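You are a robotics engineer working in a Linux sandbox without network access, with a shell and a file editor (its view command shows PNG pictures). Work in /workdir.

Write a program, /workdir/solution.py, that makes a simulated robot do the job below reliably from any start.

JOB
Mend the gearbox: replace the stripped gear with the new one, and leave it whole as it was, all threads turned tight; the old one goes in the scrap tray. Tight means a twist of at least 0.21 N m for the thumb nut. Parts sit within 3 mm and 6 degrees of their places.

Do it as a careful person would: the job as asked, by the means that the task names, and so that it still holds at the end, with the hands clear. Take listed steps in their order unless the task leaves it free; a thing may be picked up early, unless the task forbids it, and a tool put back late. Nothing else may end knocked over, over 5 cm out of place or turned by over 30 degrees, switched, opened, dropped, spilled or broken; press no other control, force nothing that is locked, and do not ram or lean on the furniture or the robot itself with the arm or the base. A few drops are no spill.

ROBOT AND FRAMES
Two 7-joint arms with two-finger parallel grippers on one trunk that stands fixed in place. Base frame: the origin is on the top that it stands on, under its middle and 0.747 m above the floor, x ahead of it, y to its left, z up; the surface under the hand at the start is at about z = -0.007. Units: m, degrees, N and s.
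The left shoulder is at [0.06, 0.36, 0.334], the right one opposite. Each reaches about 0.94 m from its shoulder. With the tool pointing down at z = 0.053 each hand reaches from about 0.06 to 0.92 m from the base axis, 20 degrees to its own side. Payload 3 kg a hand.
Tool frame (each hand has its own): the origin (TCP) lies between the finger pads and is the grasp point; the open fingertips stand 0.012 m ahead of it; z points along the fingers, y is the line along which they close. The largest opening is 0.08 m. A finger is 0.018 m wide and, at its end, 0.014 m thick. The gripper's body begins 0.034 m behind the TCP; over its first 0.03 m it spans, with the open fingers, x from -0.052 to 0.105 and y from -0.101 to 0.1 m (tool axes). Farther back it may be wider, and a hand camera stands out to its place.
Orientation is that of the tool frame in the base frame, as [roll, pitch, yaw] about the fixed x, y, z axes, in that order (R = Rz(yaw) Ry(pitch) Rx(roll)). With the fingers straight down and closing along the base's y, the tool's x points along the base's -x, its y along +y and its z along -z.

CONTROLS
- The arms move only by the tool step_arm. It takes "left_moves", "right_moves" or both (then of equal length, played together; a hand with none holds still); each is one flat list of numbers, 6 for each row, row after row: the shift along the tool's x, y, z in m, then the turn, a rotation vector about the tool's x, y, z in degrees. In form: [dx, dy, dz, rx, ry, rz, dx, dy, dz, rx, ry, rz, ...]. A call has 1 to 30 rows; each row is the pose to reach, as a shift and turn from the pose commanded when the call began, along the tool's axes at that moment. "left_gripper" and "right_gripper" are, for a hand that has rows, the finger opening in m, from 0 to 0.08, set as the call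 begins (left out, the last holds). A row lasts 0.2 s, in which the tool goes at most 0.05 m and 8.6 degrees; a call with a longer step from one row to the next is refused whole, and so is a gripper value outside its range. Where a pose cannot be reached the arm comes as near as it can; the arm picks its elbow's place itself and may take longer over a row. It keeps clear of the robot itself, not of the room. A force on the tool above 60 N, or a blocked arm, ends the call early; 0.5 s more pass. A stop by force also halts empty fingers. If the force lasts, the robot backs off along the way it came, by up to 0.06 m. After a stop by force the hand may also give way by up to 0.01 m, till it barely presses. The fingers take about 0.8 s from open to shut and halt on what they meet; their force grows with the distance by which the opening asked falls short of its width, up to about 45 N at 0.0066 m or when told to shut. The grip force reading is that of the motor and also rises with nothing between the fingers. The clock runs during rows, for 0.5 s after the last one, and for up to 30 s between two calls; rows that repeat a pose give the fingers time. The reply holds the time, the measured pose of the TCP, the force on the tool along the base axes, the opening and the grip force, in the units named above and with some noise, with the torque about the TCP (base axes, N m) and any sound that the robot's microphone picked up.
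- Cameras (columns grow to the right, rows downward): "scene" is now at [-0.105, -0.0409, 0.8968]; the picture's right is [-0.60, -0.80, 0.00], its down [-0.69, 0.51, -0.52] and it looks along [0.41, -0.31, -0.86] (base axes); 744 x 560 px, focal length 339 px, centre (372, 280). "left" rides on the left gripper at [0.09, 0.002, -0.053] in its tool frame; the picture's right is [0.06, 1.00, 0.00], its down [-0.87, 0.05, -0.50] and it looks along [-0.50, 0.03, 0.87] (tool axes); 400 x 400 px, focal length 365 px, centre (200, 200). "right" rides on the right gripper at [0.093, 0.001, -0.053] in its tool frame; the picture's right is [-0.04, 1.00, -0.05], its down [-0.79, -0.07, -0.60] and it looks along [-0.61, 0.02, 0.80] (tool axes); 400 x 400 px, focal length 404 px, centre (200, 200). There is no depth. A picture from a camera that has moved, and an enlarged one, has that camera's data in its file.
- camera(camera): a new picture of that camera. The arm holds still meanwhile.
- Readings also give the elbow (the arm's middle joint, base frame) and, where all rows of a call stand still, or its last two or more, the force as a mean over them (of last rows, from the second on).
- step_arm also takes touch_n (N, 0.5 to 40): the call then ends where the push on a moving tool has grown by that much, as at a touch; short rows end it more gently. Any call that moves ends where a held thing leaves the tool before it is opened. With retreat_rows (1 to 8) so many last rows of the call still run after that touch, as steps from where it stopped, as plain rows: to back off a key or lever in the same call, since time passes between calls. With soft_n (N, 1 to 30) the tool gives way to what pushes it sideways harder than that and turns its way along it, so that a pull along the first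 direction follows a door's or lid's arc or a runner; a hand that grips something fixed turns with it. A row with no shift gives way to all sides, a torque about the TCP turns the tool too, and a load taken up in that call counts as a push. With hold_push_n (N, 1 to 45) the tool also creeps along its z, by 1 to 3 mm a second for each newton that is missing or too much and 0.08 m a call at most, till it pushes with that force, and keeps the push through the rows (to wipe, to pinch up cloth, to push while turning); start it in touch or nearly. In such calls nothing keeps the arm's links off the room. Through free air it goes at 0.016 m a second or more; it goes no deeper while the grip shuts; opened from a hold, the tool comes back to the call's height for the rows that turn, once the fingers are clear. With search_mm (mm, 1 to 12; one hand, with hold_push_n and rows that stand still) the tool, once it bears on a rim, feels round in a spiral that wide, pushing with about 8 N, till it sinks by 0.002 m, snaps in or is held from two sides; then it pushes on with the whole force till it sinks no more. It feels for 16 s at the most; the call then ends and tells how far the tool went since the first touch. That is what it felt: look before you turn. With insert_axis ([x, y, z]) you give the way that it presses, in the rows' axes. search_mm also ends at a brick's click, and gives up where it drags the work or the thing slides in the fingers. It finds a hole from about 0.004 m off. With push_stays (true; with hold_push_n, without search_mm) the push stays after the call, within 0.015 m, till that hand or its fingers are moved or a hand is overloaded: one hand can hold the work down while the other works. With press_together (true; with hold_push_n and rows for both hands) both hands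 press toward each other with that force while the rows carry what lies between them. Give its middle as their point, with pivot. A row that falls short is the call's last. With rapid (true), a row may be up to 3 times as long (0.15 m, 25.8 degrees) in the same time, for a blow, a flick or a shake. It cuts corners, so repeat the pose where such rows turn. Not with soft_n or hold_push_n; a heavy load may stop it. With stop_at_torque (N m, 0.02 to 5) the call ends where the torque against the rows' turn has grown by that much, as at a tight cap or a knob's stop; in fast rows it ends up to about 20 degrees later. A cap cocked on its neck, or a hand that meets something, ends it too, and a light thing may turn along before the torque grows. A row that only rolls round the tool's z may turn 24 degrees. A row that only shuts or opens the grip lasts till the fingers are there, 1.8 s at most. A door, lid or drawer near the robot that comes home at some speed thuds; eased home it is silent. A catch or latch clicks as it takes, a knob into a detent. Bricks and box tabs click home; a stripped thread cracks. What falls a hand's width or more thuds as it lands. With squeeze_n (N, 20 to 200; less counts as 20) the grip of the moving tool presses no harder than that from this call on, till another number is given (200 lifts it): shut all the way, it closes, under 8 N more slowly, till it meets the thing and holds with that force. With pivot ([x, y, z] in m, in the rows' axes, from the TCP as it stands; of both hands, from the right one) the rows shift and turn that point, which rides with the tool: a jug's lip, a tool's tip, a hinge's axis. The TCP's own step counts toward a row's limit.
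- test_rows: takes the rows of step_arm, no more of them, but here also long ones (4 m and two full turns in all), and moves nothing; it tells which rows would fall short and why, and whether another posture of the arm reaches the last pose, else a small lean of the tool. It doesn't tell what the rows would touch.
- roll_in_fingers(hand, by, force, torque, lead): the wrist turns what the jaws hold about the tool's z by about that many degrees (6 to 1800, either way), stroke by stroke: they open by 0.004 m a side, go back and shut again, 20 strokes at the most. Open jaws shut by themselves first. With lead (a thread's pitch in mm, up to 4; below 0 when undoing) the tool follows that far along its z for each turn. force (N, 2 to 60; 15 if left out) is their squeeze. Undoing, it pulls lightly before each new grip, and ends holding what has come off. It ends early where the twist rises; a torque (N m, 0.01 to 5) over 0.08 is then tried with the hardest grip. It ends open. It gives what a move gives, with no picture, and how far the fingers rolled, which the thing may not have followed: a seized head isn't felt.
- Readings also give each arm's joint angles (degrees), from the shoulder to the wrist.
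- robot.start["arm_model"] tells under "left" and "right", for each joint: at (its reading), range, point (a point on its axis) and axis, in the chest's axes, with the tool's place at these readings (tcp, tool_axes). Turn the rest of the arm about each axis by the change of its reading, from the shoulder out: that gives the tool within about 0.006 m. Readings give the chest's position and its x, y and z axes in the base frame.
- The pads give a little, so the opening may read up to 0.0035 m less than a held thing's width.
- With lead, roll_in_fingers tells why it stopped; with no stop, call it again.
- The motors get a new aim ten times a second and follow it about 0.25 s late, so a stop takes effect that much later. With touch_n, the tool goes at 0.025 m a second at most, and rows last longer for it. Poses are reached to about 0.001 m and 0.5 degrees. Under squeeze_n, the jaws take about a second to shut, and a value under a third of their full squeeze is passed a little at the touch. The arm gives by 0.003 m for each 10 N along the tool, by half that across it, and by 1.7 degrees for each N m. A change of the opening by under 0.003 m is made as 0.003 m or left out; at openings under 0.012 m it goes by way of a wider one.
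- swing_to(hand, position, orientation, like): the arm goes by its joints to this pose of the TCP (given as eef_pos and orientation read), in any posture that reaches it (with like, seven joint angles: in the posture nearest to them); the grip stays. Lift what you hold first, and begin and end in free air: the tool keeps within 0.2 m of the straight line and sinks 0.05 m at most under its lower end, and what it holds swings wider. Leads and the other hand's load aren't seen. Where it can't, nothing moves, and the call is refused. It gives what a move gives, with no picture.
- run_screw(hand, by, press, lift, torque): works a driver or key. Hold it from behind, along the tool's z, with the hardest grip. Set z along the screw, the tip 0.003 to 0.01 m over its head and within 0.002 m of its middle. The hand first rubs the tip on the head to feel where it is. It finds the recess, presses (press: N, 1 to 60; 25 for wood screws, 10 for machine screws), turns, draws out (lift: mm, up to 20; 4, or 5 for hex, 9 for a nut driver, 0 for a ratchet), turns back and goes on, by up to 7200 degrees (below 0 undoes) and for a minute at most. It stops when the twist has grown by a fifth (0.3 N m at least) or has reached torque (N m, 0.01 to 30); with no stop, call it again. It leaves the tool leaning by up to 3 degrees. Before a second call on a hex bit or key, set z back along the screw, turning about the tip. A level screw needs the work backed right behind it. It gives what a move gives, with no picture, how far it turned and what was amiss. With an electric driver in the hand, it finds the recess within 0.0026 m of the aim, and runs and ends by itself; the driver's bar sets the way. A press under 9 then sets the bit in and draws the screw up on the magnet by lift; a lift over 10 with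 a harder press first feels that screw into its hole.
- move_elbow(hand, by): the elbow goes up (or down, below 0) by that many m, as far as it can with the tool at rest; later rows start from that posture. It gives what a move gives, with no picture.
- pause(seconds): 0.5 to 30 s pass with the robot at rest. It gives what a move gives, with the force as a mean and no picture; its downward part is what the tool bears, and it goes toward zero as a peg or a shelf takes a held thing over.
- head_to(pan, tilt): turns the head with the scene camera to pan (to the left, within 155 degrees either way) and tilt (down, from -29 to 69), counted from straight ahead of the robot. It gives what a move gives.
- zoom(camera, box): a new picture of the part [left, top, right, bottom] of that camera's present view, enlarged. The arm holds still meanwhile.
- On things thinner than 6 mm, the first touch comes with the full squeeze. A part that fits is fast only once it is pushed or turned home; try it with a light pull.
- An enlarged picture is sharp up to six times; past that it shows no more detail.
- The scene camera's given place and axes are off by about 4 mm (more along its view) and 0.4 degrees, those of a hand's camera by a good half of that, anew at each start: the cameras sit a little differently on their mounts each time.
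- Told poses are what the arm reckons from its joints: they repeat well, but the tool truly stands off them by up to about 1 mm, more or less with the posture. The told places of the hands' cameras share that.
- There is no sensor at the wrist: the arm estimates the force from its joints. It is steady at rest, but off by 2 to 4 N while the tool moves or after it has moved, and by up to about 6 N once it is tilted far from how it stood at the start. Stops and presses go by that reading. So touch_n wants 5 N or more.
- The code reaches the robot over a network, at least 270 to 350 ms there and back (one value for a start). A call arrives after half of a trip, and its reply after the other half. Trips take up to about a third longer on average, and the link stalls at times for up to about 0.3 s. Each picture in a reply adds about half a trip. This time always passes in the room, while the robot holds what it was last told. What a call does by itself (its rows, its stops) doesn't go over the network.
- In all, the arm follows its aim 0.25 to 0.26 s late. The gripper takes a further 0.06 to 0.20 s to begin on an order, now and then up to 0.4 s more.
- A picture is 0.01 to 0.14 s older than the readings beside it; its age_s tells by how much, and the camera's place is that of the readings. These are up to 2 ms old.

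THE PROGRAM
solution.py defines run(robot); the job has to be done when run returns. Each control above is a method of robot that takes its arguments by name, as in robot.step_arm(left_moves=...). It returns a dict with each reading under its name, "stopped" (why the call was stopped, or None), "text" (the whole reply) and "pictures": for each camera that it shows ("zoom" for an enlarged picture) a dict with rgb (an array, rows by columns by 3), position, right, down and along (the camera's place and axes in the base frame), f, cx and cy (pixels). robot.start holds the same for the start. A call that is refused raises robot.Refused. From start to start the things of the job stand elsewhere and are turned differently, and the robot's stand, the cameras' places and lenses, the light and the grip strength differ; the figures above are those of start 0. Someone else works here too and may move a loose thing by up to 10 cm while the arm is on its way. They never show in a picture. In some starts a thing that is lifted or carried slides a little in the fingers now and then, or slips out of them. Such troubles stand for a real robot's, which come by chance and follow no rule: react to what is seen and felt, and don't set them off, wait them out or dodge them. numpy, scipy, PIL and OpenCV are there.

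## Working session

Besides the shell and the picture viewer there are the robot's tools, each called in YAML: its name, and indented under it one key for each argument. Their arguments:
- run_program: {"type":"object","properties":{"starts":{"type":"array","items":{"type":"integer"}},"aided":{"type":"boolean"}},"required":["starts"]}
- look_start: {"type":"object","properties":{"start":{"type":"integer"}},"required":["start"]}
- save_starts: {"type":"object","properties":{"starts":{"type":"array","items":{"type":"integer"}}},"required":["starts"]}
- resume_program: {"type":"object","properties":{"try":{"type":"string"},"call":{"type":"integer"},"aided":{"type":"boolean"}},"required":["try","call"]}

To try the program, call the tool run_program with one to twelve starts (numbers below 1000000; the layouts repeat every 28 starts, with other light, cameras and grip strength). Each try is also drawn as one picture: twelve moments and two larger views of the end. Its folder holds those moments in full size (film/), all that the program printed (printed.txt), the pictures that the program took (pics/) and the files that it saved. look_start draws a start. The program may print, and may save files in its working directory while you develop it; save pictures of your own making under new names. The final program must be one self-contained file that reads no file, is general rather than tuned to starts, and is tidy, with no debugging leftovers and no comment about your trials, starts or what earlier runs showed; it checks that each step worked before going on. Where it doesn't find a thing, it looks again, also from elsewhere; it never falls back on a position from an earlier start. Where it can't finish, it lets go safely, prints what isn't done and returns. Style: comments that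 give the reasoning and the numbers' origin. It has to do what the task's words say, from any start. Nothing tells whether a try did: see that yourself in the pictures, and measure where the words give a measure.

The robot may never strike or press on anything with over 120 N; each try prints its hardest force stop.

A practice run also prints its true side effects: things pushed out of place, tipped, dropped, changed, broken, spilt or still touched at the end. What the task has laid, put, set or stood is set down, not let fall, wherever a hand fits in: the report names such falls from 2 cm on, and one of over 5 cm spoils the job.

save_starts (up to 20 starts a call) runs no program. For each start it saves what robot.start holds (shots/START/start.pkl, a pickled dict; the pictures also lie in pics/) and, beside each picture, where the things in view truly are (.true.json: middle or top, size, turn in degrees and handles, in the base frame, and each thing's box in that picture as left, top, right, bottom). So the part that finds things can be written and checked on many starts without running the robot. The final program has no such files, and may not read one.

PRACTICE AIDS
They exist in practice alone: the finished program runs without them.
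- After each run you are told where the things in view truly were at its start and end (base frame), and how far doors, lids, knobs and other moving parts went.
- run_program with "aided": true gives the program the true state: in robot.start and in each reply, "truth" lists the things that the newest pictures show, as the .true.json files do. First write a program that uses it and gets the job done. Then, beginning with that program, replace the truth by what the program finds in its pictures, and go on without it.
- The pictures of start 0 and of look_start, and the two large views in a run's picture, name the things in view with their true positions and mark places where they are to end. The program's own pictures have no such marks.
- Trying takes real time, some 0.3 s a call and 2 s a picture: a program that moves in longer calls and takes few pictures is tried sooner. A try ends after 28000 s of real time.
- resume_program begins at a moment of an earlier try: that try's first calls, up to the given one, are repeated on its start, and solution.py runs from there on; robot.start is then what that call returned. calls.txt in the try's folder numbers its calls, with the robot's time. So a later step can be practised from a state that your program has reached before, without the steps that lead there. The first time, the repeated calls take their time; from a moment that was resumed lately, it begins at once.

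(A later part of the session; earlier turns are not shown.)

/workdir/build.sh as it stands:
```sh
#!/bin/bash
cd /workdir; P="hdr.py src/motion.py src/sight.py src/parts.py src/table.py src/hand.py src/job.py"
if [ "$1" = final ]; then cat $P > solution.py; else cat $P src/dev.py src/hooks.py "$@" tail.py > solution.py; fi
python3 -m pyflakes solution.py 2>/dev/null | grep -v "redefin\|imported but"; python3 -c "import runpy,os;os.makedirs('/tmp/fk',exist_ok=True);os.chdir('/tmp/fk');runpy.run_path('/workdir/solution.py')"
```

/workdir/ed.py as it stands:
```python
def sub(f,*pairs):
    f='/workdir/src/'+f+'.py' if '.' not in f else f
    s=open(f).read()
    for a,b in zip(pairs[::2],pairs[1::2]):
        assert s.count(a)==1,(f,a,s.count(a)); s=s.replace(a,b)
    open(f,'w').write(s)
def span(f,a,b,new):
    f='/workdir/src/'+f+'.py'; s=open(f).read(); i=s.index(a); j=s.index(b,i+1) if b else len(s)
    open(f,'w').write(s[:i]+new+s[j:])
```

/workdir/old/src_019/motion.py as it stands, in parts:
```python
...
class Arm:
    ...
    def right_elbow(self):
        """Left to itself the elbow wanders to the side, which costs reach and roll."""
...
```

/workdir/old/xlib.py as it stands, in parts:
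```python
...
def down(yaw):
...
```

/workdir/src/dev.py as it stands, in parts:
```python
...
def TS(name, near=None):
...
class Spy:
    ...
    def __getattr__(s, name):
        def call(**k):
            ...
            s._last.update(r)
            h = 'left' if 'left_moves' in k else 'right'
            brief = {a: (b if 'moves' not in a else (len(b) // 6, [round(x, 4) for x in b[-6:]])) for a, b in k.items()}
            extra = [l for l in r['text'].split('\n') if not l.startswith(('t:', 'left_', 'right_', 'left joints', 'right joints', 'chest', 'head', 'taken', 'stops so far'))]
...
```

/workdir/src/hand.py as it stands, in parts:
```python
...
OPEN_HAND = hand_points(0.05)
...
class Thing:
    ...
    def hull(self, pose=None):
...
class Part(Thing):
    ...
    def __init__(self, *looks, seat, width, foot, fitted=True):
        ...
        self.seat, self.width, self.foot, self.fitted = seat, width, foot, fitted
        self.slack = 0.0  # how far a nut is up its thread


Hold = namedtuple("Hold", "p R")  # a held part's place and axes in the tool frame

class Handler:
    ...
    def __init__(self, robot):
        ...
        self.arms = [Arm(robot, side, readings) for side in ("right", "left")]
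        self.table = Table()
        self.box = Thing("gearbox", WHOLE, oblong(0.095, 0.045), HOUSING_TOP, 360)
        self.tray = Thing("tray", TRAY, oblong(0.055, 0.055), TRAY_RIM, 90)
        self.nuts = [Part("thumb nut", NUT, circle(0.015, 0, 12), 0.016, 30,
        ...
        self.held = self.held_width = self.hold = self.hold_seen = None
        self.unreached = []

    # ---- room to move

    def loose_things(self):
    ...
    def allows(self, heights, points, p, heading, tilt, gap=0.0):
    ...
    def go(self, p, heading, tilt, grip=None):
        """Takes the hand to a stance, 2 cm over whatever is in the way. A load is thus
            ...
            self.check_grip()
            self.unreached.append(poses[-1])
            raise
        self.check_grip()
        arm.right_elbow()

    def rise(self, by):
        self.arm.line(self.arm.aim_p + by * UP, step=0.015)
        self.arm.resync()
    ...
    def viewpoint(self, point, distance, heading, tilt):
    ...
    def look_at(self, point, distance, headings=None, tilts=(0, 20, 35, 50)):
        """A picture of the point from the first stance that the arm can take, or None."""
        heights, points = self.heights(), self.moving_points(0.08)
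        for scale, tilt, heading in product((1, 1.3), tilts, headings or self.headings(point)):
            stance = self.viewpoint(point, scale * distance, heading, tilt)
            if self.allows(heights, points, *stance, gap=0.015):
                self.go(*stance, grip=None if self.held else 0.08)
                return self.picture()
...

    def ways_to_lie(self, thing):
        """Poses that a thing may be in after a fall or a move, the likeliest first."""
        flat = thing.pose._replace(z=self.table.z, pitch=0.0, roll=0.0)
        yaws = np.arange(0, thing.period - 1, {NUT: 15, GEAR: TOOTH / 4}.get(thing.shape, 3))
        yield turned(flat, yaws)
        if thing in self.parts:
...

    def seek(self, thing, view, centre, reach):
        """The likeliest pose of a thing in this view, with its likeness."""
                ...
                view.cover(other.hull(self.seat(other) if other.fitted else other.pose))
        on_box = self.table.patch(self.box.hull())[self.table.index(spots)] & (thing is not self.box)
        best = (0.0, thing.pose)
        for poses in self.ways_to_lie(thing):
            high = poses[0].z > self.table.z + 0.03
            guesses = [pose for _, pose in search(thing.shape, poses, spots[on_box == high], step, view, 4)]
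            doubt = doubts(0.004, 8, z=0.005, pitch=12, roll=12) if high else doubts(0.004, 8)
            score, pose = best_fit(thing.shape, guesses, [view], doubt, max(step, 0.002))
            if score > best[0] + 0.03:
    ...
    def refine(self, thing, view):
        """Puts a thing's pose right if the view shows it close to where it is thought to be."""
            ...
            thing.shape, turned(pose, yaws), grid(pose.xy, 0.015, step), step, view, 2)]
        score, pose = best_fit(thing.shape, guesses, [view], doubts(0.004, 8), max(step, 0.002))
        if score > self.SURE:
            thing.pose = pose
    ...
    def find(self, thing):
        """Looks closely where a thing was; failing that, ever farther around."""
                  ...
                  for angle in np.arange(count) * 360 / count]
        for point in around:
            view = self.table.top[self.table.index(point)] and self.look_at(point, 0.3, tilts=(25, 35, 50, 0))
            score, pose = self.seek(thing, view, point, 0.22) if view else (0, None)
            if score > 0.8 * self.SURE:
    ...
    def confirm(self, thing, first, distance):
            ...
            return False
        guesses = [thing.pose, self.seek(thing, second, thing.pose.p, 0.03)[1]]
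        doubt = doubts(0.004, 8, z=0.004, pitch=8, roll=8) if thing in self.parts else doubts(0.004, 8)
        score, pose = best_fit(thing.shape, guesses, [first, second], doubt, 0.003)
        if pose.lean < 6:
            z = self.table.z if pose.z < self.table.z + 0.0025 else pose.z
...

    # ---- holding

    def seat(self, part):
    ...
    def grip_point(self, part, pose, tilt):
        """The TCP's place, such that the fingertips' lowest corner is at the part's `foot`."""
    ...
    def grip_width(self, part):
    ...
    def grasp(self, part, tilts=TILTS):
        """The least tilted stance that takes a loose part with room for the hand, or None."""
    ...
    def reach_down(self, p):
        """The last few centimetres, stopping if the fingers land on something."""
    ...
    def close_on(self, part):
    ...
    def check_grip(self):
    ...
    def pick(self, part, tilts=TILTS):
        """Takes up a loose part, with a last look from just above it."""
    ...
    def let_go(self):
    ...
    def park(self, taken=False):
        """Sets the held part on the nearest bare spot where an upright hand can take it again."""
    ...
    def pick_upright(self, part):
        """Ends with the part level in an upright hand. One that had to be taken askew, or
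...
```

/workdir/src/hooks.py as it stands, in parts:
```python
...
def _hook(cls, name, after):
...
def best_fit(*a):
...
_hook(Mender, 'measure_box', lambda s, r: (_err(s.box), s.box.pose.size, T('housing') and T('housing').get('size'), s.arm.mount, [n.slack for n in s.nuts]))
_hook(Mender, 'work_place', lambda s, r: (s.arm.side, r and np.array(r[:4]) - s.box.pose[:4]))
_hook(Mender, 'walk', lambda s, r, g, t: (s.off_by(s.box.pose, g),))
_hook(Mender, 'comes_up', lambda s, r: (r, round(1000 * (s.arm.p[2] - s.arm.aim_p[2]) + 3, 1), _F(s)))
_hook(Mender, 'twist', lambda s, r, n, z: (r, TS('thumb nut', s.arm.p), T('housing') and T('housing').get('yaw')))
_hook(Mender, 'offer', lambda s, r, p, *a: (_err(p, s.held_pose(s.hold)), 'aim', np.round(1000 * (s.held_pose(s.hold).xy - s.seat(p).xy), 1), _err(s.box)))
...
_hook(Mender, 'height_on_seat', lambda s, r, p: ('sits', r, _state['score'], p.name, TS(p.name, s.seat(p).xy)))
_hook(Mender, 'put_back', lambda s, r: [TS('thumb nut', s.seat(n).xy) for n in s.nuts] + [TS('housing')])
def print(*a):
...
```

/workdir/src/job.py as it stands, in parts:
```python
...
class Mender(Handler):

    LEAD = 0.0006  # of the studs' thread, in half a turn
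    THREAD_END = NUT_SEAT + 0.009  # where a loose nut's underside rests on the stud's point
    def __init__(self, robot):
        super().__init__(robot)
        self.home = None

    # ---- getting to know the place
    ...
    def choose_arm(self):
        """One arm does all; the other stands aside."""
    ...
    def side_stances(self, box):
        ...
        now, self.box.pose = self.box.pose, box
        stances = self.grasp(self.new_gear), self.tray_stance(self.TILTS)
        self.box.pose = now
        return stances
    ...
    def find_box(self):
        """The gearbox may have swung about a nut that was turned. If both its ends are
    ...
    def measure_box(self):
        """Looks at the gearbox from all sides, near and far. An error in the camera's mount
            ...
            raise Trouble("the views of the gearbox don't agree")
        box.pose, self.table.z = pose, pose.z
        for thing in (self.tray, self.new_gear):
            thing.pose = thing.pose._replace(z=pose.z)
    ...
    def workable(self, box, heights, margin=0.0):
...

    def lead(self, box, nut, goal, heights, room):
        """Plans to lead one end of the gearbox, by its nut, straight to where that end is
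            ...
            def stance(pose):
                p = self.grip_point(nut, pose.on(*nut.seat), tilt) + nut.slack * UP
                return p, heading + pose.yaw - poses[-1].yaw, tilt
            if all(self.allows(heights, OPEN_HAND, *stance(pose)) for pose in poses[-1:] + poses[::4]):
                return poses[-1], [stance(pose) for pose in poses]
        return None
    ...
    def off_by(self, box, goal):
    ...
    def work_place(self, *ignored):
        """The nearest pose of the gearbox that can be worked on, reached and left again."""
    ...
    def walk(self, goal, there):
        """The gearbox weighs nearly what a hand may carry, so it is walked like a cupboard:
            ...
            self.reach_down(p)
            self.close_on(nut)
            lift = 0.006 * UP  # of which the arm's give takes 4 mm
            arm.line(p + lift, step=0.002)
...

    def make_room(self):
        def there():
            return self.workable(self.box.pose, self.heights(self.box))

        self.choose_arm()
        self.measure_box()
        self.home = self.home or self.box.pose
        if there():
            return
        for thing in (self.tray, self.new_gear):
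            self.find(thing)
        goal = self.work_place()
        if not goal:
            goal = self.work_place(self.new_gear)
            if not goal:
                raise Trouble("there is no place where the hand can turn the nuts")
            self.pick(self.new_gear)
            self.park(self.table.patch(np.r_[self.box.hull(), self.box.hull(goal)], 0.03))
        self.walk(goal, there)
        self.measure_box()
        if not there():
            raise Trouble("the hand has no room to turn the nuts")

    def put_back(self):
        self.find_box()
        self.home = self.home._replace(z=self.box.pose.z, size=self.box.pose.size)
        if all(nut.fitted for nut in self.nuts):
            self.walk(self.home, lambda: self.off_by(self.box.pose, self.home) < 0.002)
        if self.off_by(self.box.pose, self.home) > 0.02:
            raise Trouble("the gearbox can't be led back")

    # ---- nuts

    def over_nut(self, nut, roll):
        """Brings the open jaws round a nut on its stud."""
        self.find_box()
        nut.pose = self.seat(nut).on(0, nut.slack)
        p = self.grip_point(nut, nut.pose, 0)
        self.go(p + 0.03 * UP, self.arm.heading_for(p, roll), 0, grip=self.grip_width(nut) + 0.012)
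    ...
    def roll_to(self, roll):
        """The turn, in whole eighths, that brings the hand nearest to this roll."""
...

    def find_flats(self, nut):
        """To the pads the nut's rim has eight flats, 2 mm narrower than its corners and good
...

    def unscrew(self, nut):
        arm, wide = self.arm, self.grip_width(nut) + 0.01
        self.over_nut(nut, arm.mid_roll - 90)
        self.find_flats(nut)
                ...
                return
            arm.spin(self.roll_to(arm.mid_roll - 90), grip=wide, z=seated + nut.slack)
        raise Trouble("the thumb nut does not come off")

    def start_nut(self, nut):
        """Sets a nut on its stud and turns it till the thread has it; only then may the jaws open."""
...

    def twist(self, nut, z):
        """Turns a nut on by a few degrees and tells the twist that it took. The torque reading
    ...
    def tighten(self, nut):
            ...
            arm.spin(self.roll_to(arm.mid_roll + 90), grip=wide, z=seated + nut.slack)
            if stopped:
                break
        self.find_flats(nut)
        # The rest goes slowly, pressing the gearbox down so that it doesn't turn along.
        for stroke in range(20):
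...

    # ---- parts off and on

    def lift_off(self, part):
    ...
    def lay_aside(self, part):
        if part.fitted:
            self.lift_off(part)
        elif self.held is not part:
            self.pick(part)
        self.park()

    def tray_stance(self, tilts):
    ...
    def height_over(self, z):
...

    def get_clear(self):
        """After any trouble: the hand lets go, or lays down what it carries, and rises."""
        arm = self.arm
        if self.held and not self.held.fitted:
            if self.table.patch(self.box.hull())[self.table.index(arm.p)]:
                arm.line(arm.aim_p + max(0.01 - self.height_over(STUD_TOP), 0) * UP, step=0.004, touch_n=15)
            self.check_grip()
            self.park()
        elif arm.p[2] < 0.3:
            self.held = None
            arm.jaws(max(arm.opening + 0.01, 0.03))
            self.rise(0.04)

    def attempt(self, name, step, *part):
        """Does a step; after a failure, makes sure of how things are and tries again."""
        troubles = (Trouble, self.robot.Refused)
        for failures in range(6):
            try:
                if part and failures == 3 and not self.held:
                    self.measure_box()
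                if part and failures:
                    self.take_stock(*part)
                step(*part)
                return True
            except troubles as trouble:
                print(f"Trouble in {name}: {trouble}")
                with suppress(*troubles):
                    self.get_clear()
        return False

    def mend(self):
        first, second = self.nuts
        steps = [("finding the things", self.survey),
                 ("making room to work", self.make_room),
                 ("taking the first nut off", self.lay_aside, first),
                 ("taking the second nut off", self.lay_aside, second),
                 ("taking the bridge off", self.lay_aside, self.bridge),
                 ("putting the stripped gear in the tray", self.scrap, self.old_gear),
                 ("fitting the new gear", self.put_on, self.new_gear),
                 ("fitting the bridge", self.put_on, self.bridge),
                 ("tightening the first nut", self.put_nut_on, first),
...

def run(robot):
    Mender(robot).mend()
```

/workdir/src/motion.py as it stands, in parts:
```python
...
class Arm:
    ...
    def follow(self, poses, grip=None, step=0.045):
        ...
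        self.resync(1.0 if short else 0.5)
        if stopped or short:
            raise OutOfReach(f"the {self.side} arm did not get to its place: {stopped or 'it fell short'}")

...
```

View /workdir/v/a.png

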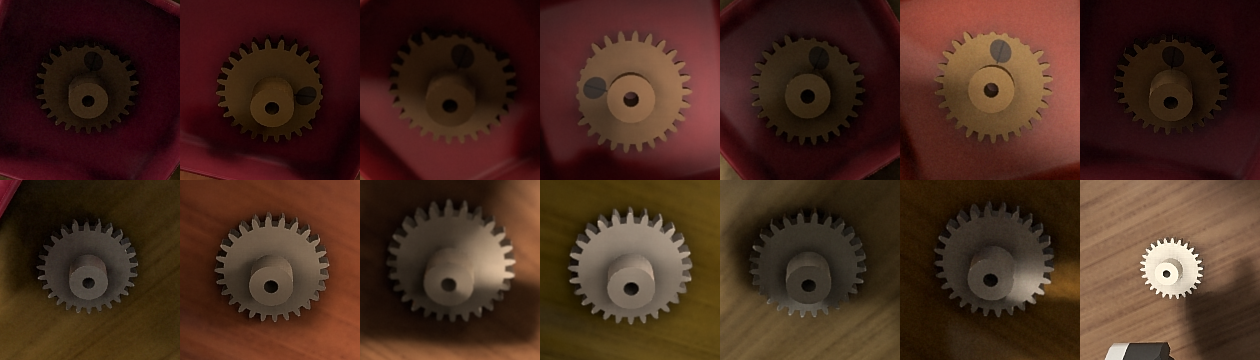

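```bash
cd /workdir && cat > t.py <<'E'
from ed import *
sub('motion','''        if stopped or short:
            raise OutOfReach(f"the {self.side} arm did not get to its place: {stopped or 'it fell short'}")''',
'''        if stopped:
            raise Trouble(f"the {self.side} arm was {stopped}")
        if short:
            raise OutOfReach(f"the {self.side} arm fell short of its place")''')
sub('hand','''        self.unreached = []
''','''        self.unreached = []
        self.leeway = dict(z=0.005)  # in what a picture tells, until the camera's mount is measured
''',
'''            self.unreached.append(poses[-1])
            raise
        self.check_grip()
        arm.right_elbow()
''','''            self.unreached.append(poses[-1])
            arm.ease()
            raise
        self.check_grip()
        arm.ease()
        self.check_grip()
''',
'''        for scale, tilt, heading in product((1, 1.3), tilts, headings or self.headings(point)):
            stance = self.viewpoint(point, scale * distance, heading, tilt)
            if self.allows(heights, points, *stance, gap=0.015):
                self.go(''','''        stances = (self.viewpoint(point, scale * distance, heading, tilt)
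                   for scale, tilt, heading in product((1, 1.3), tilts, headings or self.headings(point)))
        for stance in islice((stance for stance in stances if self.allows(heights, points, *stance, gap=0.015)), 3):
            with suppress(OutOfReach):
                self.go(''',
'''        yaws = np.arange(0, thing.period - 1, {NUT: 15, GEAR: TOOTH / 4}.get(thing.shape, 3))
''','''        yaws = {NUT: (0, 15), GEAR: np.arange(4) * TOOTH / 4, TRAY: range(0, 90, 3)}.get(thing.shape, range(-90, 90, 3))
''',
'''        on_box = self.table.patch(self.box.hull())[self.table.index(spots)] & (thing is not self.box)
        best = (0.0, thing.pose)
        for poses in self.ways_to_lie(thing):
            high = poses[0].z > self.table.z + 0.03
            guesses = [pose for _, pose in search(thing.shape, poses, spots[on_box == high], step, view, 4)]
            doubt = doubts(0.004, 8, z=0.005, pitch=12, roll=12) if high else doubts(0.004, 8)
''','''        if thing.shape is GEAR and (kinds := self.table.colours(view)):
            white = share(kinds["pale"], view, spots, 0.018, self.table.z + 0.009) > 0.4
            spots = spots[white == (thing is self.new_gear)]  # the stripped one is brown
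        x, y, _ = abs((level(spots, 0) - self.box.pose.p) @ self.box.pose.R).T
        on_box = (x < 0.095) & (y < 0.045) & (thing is not self.box)
        best = (0.0, thing.pose)
        for poses in self.ways_to_lie(thing):
            high = poses[0].z > self.table.z + 0.03
            free = on_box & (y > 0.02) if high else ~on_box  # on the housing, there is room only beside the works
            guesses = [pose for _, pose in search(thing.shape, poses, spots[free], step, view, 4)]
            doubt = doubts(0.004, 8, **(dict(z=0.005, pitch=12, roll=12) if high else self.leeway))
''',
'''        score, pose = best_fit(thing.shape, guesses, [view], doubts(0.004, 8), max(step, 0.002))
''','''        score, pose = best_fit(thing.shape, guesses, [view], doubts(0.004, 8, **self.leeway), max(step, 0.002))
''',
'''        for point in around:
            view = self.table.top[self.table.index(point)] and self.look_at(point, 0.3, tilts=(25, 35, 50, 0))
''','''        for point in [point for point in around if point[0] > 0.1 and self.table.top[self.table.index(point)]]:
            view = self.look_at(point, 0.3, tilts=(25, 35, 50, 0))
''',
'''        guesses = [thing.pose, self.seek(thing, second, thing.pose.p, 0.03)[1]]
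        doubt = doubts(0.004, 8, z=0.004, pitch=8, roll=8) if thing in self.parts else doubts(0.004, 8)
        score, pose = best_fit(thing.shape, guesses, [first, second], doubt, 0.003)
''','''        if thing not in self.parts:
            return self.refine(thing, second)
        guesses = [twin for pose in (thing.pose, self.seek(thing, second, thing.pose.p, 0.03)[1])
                   for twin in turned(pose, (0, 180) if thing is self.bridge else (0,))]
        score, pose = best_fit(thing.shape, guesses, [first, second], doubts(0.004, 8, z=0.004, pitch=8, roll=8), 0.003)
''')
sub('job','''        self.home = None
''','''        self.home = None  # where the gearbox was found
        self.berth = None  # where the hand last had room to work on it
''',
'''        box.pose, self.table.z = pose, pose.z
''','''        box.pose, self.table.z, self.leeway = pose, pose.z, {}
''',
'''    def lead(self, box, nut, goal, heights, room):''','''    def in_reach(self):
        """Whether the hand can work on the gearbox. The margins allow for a nudge of 1 cm."""
        if self.workable(self.box.pose, self.heights(self.box)):
            self.berth = self.box.pose
        return self.berth is not None and self.off_by(self.box.pose, self.berth) < 0.01

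    def nut_stance(self, nut, box, heading, tilt, heights):
        """The stance that takes a nut on its stud, or the bare stud; None if there is no room."""
        p = self.grip_point(nut, box.on(*nut.seat), tilt) + nut.fitted * nut.slack * UP
        x, y, z = ((OPEN_HAND @ tool_axes(heading, tilt).T + p - box.p) @ box.R / box.size).T
        on_bridge = np.any((abs(x) < 0.095) & (abs(y) < 0.018) & (z < NUT_SEAT))
        return (p, heading, tilt) if not on_bridge and self.allows(heights, OPEN_HAND, p, heading, tilt) else None

    def lead(self, box, nut, goal, heights, room):''',
'''                p = self.grip_point(nut, pose.on(*nut.seat), tilt) + nut.slack * UP
                return p, heading + pose.yaw - poses[-1].yaw, tilt
            if all(self.allows(heights, OPEN_HAND, *stance(pose)) for pose in poses[-1:] + poses[::4]):
''','''                return self.nut_stance(nut, pose, heading + pose.yaw - poses[-1].yaw, tilt, heights)
            if all(map(stance, poses[-1:] + poses)):
''',
'''            self.close_on(nut)
            lift = 0.006''','''            if nut.fitted:
                self.close_on(nut)
            else:
                arm.jaws(0)
            nut.tight = False  # the gearbox's drag may turn it back
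            lift = 0.006''')
span('job','    def make_room(self):','    # ---- nuts','''    def make_room(self):
        self.berth = None
        self.choose_arm()
        self.measure_box()
        self.home = self.home or self.box.pose
        self.bring_in_reach()

    def bring_in_reach(self):
        if self.in_reach():
            return
        if self.held:
            raise Trouble("the gearbox is no longer where the hand can work on it")
        self.look_round(self.box)
        goal = self.work_place()
        if not goal:
            goal = not self.new_gear.fitted and self.work_place(self.new_gear)
            if not goal:
                raise Trouble("there is no place where the hand can turn the nuts")
            self.pick(self.new_gear)
            self.park(self.table.patch(np.r_[self.box.hull(), self.box.hull(goal)], 0.03))
        self.walk(goal, self.in_reach)
        self.measure_box()
        if not self.in_reach():
            raise Trouble("the hand has no room to turn the nuts")

    def put_back(self):
        self.find_box()
        self.home = self.home._replace(z=self.box.pose.z, size=self.box.pose.size)
        self.walk(self.home, lambda: self.off_by(self.box.pose, self.home) < 0.003)
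        if self.off_by(self.box.pose, self.home) > 0.02:
            raise Trouble("the gearbox can't be led back")

''')
sub('job','''        """Brings the open jaws round a nut on its stud."""
        self.find_box()
''','''        """Brings the open jaws round a nut on its stud."""
        self.find_box()
        self.bring_in_reach()
''',
'''    def find_flats(self, nut):''','''    def wind_back(self, nut, roll, z):
        """Opens the jaws and turns them round the nut, ready for the next stroke."""
        self.arm.spin(self.roll_to(self.arm.mid_roll + roll), grip=self.grip_width(nut) + 0.01, z=z)
        self.arm.ease()

    def find_flats(self, nut):''',
'''            arm.spin(self.roll_to(arm.mid_roll - 90), grip=wide, z=seated + nut.slack)
''','''            self.wind_back(nut, -90, seated + nut.slack)
''',
'''    def unscrew(self, nut):
        arm, wide = self.arm, self.grip_width(nut) + 0.01
''','''    def unscrew(self, nut):
        arm = self.arm
''',
'''        arm = self.arm
        self.pick_upright(nut)
''','''        arm = self.arm
        self.bring_in_reach()
        self.pick_upright(nut)
''',
'''            self.find_box()
            part.pose = self.seat(part)
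''','''            self.find_box()
            self.bring_in_reach()
            part.pose = self.seat(part)
''',
'''                break
            self.find_box()
        if abs''','''                break
            self.find_box()
            self.bring_in_reach()
        if abs''',
'''            self.lift_off(part)
        self.pick_upright(part)
''','''            self.lift_off(part)
        self.bring_in_reach()
        self.pick_upright(part)
''',
'''        stances = self.grasp(self.new_gear), self.tray_stance(self.TILTS)
''','''        stances = self.new_gear.fitted or self.grasp(self.new_gear), self.tray_stance(self.TILTS)
''')
span('job','    def twist(self, nut, z):','    # ---- parts off and on','''    def twist(self, nut, angle, press=0.0035):
        """Turns a nut on by a few degrees and tells the twist that it took. The hand aims low
        by `press`, to hold the gearbox down. The torque reading drifts, so it counts against
        the reading after letting go."""
        arm = self.arm
        p, R = arm.aim_p, arm.aim_R
        arm.play([(p, R)] + [(p - press * UP, turn("z", -angle * share) @ R) for share in (0, 0.5, 1)], grip=0)
        strained = arm.reading("ft_torque")[2]
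        # Fingers that have slid down the nut would feel the bridge instead.
        held = abs(arm.opening - self.grip_width(nut)) < 0.005 and arm.p[2] > p[2] - 0.003
        arm.jaws(self.grip_width(nut) + 0.01)
        twist = strained - arm.reading("ft_torque")[2]
        arm.line(p)
        return twist if held else 0.0

    def leave_nut(self, nut):
        """Rises from a nut and notes how its flats stand to the gearbox, which may have turned along."""
        heading = self.arm.stance()[1]
        self.rise(0.04)
        self.find_box()
        nut.flats = heading - self.box.pose.yaw

    def run_down(self, nut):
        """Turns a nut down its thread till it bears on the bridge."""
        arm = self.arm
        self.over_nut(nut, arm.mid_roll + 90)
        seated = self.grip_point(nut, self.seat(nut), 0)[2]
        while nut.slack > 0.003:
            nut.slack -= self.LEAD
            stopped = arm.spin(-180, grip=0, z=seated + nut.slack, stop_at_torque=0.45)
            self.wind_back(nut, 90, seated + nut.slack)
            if stopped:
                break
        self.find_flats(nut)
        # The rest goes slowly, pressing the gearbox down so that it doesn't turn along.
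        for stroke in range(20):
            nut.slack = max(nut.slack - self.LEAD, 0)
            z = seated + nut.slack
            stopped = arm.spin(self.roll_to(arm.mid_roll - 80), step=6, grip=0, z=z - 0.0035, stop_at_torque=0.3)
            # The drift alone may stop a stroke, and pads that slip may pass a tight nut over.
            doubtful = stopped or stroke > 8
            if doubtful:
                arm.spin(0, grip=self.grip_width(nut) + 0.01, z=z)
                if all(self.twist(nut, 3) > 0.13 for _ in range(2)):  # a running nut takes 0.04 N m
                    nut.slack = 0.0
                    return self.leave_nut(nut)
            self.wind_back(nut, 90, z)
            if doubtful:
                self.find_flats(nut)
        raise Trouble("the thumb nut does not come down")

    def put_nut_on(self, nut):
        if not nut.fitted:
            self.start_nut(nut)
        self.run_down(nut)
        if not self.sits(nut):
            raise Trouble("the thumb nut is not down on the bridge")

    def tighten(self, nut):
        """Turns a nut that bears on, by degrees, till the twist proves it tight. So little a
        turn can also be made with a tilted hand, wherever the gearbox stands."""
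        if nut.flats is None:
            self.run_down(nut)
        box, heights = self.box.pose, self.heights(self.box)
        headings = sorted(box.yaw + nut.flats + np.arange(0, 360, 45),
                          key=lambda heading: abs(self.arm.roll_for(self.seat(nut).p, heading)))
        for tilt, heading in product(self.TILTS, headings):
            stances = [self.nut_stance(nut, box, heading - angle, tilt, heights) for angle in (0, 10, 20)]
            if all(stances):
                break
        else:
            raise Trouble("the hand has no room to tighten the thumb nut")
        p = stances[0][0]
        self.go(p + 0.035 * UP, heading, tilt, grip=self.grip_width(nut) + 0.012)
        self.reach_down(p)
        # A reading scatters by 0.1 N m, so what the readings show above the mark has to add up to four times that.
        twists, excess = [], 0.0
        while excess < 0.4 and len(twists) < 8:
            twists.append(self.twist(nut, 2.5, press=0.0035 + 0.0005 * len(twists)))
            excess = max(excess + twists[-1] - self.TIGHT, 0.0)
        self.leave_nut(nut)
        nut.tight = excess >= 0.4 or np.mean(twists[-4:]) > self.TIGHT + 0.05
        if not nut.tight:
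            nut.flats = None
            raise Trouble("the thumb nut does not get tight")

    def tighten_nuts(self):
        for nut in self.nuts:
            if not nut.tight:
                self.tighten(nut)

    def finish(self):
        """Leading the gearbox may loosen a nut, and tightening a nut may turn the gearbox."""
        self.put_back()
        self.tighten_nuts()
        if self.off_by(self.box.pose, self.home) > 0.03:
            raise Trouble("the gearbox has turned along with a nut")

''')
sub('job','''    LEAD = 0.0006''','''    TIGHT = 0.21  # N m, as the job asks
    LEAD = 0.0006''')
sub('hand','''        self.slack = 0.0  # how far a nut is up its thread
''','''        self.slack = 0.0  # how far a nut is up its thread
        self.flats = None  # how the flats of a nut that bears stand to the gearbox
        self.tight = False
''',
'''    # ---- holding
''','''    def look_round(self, *left_out):
        """Finds the loose things anew: a falling part, or someone else, may have moved them."""
        for thing in self.loose_things():
            if thing not in left_out:
                self.find(thing)

    # ---- holding
''')
span('job','    def get_clear(self):','def run(robot)','''    def get_clear(self):
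        """After any trouble: the hand lets go, or lays down what it carries, and rises."""
        arm = self.arm
        if self.held and not self.held.fitted:
            if self.table.patch(self.box.hull())[self.table.index(arm.p)]:
                arm.line(arm.aim_p + max(0.01 - self.height_over(STUD_TOP), 0) * UP, step=0.004, touch_n=15)
            for _ in range(3):
                with suppress(Trouble):
                    self.check_grip()
                    if self.held:
                        self.park()
            if self.held:  # as a last resort, on whatever is below
                arm.line(at(arm.aim_p, self.table.z), step=0.0014, touch_n=6)
                self.let_go()
        elif arm.p[2] < 0.3:
            self.held = None
            arm.jaws(max(arm.opening + 0.01, 0.03))
            self.rise(0.04)

    def attempt(self, name, step, *part):
        """Does a step; after a failure, makes sure of how things are and tries again."""
        troubles = (Trouble, self.robot.Refused)
        for failures in range(6):
            try:
                if failures and self.home:
                    if failures == 3:
                        self.measure_box()
                    self.find_box()
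                    if part:
                        self.take_stock(*part)
                    with suppress(Trouble):
                        self.look_round(self.box, *part)
                step(*part)
                return True
            except troubles as trouble:
                print(f"Trouble in {name}: {trouble}")
                with suppress(*troubles):
                    self.get_clear()
        return False

    def mend(self):
        first, second = self.nuts
        steps = [("finding the things", self.survey),
                 ("making room to work", self.make_room),
                 ("taking the first nut off", self.lay_aside, first),
                 ("taking the second nut off", self.lay_aside, second),
                 ("taking the bridge off", self.lay_aside, self.bridge),
                 ("putting the stripped gear in the tray", self.scrap, self.old_gear),
                 ("fitting the new gear", self.put_on, self.new_gear),
                 ("fitting the bridge", self.put_on, self.bridge),
                 ("putting the first nut on", self.put_nut_on, first),
                 ("putting the second nut on", self.put_nut_on, second),
                 ("tightening the nuts", self.tighten_nuts),
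                 ("leaving the gearbox in its place, with its nuts tight", self.finish)]
        while steps and self.attempt(*steps[0]):
            del steps[0]
        if steps and self.home:
            self.attempt("putting the gearbox back", self.put_back)
        with suppress(self.robot.Refused):
            self.arm.tuck(15 * self.arm.inward)
        print("Not done: " + "; ".join(step[0] for step in steps) if steps else "The gearbox is mended.")


''')
sub('hooks',"lambda s, r: (s.arm.side, r and","lambda s, r, *a: (s.arm.side, len(a), r and",
"lambda s, r, n, z: (r, TS","lambda s, r, n, *a: (r, TS",
"_hook(Mender, 'put_back',","_hook(Mender, 'tighten', lambda s, r, n: ('sits nut', n.flats))\n_hook(Mender, 'finish',")
sub('dev',"h = 'left' if 'left_moves' in k else 'right'","h = 'left' if 'left_moves' in k or k.get('hand') == 'left' else 'right'",
"brief = {a: (b if 'moves' not in a else","brief = {a: ((np.round(b, 3).tolist() if isinstance(b, (float, list)) else b) if 'moves' not in a else")
E
python3 t.py && ./build.sh && timeout 550 python3 plan.py 3
```

```text
0 r6 r8 r7
1 r18 r18 r19
2 l6 l6 l6
3 r5 r5 r4
4 r2 r0 r0
5 r2 r2 r0
6 l12g r14g l11g
7 r14 r26 r14
8 r8 r9 r9
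9 r0 r0 r3
11 r0 r0 r0
10 r5 r4 r6
12 r20 r17 r20
14 r11 r11 r8
15 r0 r0 r0
16 r2 r2 r0
17 r13 r13 r14
13 r10g(9s) r20 r22(9s)
20 r3 r5 r3
21 r11 r12 r6
23 r5 r6 r3
24 r9 r9 r9
25 r18 r20 r19
26 r0 r3 r0
27 r4 r3 r4
18 r23(23s) l20(52s) r20
```

```bash
cd /workdir && ls && wc -l src/*.py && cat build.sh && cat plan.py
```

```text
build.sh
cal.py
dims.py
e7.py
e8.py
e9.py
ed.py
fake.py
hdr.py
holds.py
kin.py
lay.py
mont.py
off.py
old
pics
plan.py
runs
shots
slips.py
sm.py
solution.py
src
start0
state.py
t.py
t2.py
tail.py
tr.sh
v
    40 src/dev.py
   441 src/hand.py
    45 src/hooks.py
   721 src/job.py
   254 src/motion.py
    73 src/parts.py
   273 src/sight.py
   179 src/table.py
  2026 total
#!/bin/bash
cd /workdir; P="hdr.py src/motion.py src/sight.py src/parts.py src/table.py src/hand.py src/job.py"
if [ "$1" = final ]; then cat $P > solution.py; else cat $P src/dev.py src/hooks.py "$@" tail.py > solution.py; fi
python3 -m pyflakes solution.py 2>/dev/null | grep -v "redefin\|imported but"; python3 -c "import runpy,os;os.makedirs('/tmp/fk',exist_ok=True);os.chdir('/tmp/fk');runpy.run_path('/workdir/solution.py')"
from off import *
from off import _R,_START
from multiprocessing import Pool
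import os
cv2.setNumThreads(1); Arm.tuck=lambda *a:None
def load(r):
    S=shots(r); S=[s for s in S if s['n']<40]; rb=_R(); rb.start=_START; M=Mender(rb); T=M.table; f=f'/tmp/tab{r}.pkl'
    if os.path.exists(f): T.top,T.bare,L=pickle.load(open(f,'rb')); T.leaflets=[Pose(*l) for l in L]
    else:
        V=[mkview(s) for s in S]; T.find_top(V[0]); T.find_leaflets(V[0])
        for v in V: T.cover_leaflets(v); T.note(v)
        pickle.dump((T.top,T.bare,[tuple(l) for l in T.leaflets]),open(f,'wb'))
    for th,n in((M.box,'housing'),(M.new_gear,'new gear'),(M.tray,'scrap')):
        th.pose=tpose(S[min(6,len(S)-1)] if n=='housing' else S[-1],n,1.0 if n=='scrap' else None)._replace(z=T.z); T.bare|=T.patch(th.hull(),0.025)
    return M
def one(r):
    o=[]; rng=np.random.default_rng(int(r[9:]))
    for i in range(int(sys.argv[1])):
        M=load(r); T=M.table
        if i:
            for th in(M.box,M.new_gear,M.tray): th.pose=th.pose.moved(th.pose.xy+rng.normal(0,.012,2),yaw=th.pose.yaw+rng.normal(0,8))
            T.leaflets=[l.moved(l.xy+rng.normal(0,.01,2)) for l in T.leaflets]
        t0=time.time(); M.choose_arm(); t0=time.time()-t0
        g=M.box.pose if M.workable(M.box.pose,M.heights(M.box)) else M.work_place(); k=''
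        if not g: g=M.work_place(M.new_gear); k='g'
        o.append('%s%s%s%s%s'%(M.arm.side[0],'%.0f'%(100*length(g.xy-M.box.pose.xy)) if g else 'XX',k,'' if all(M.side_stances(None)) else '!!','(%.0fs)'%t0 if t0>8 else ''))
    print(int(r[9:])%28,*o,flush=True)
if __name__=='__main__':
    R={int(r[9:])%28:r for r in RUNS+[d[5:] for d in sorted(glob.glob('runs/01[678]*'))]}
    Pool(2).map(one,[R[k] for k in (map(int,sys.argv[2:]) if sys.argv[2:] else sorted(R))],1)
```

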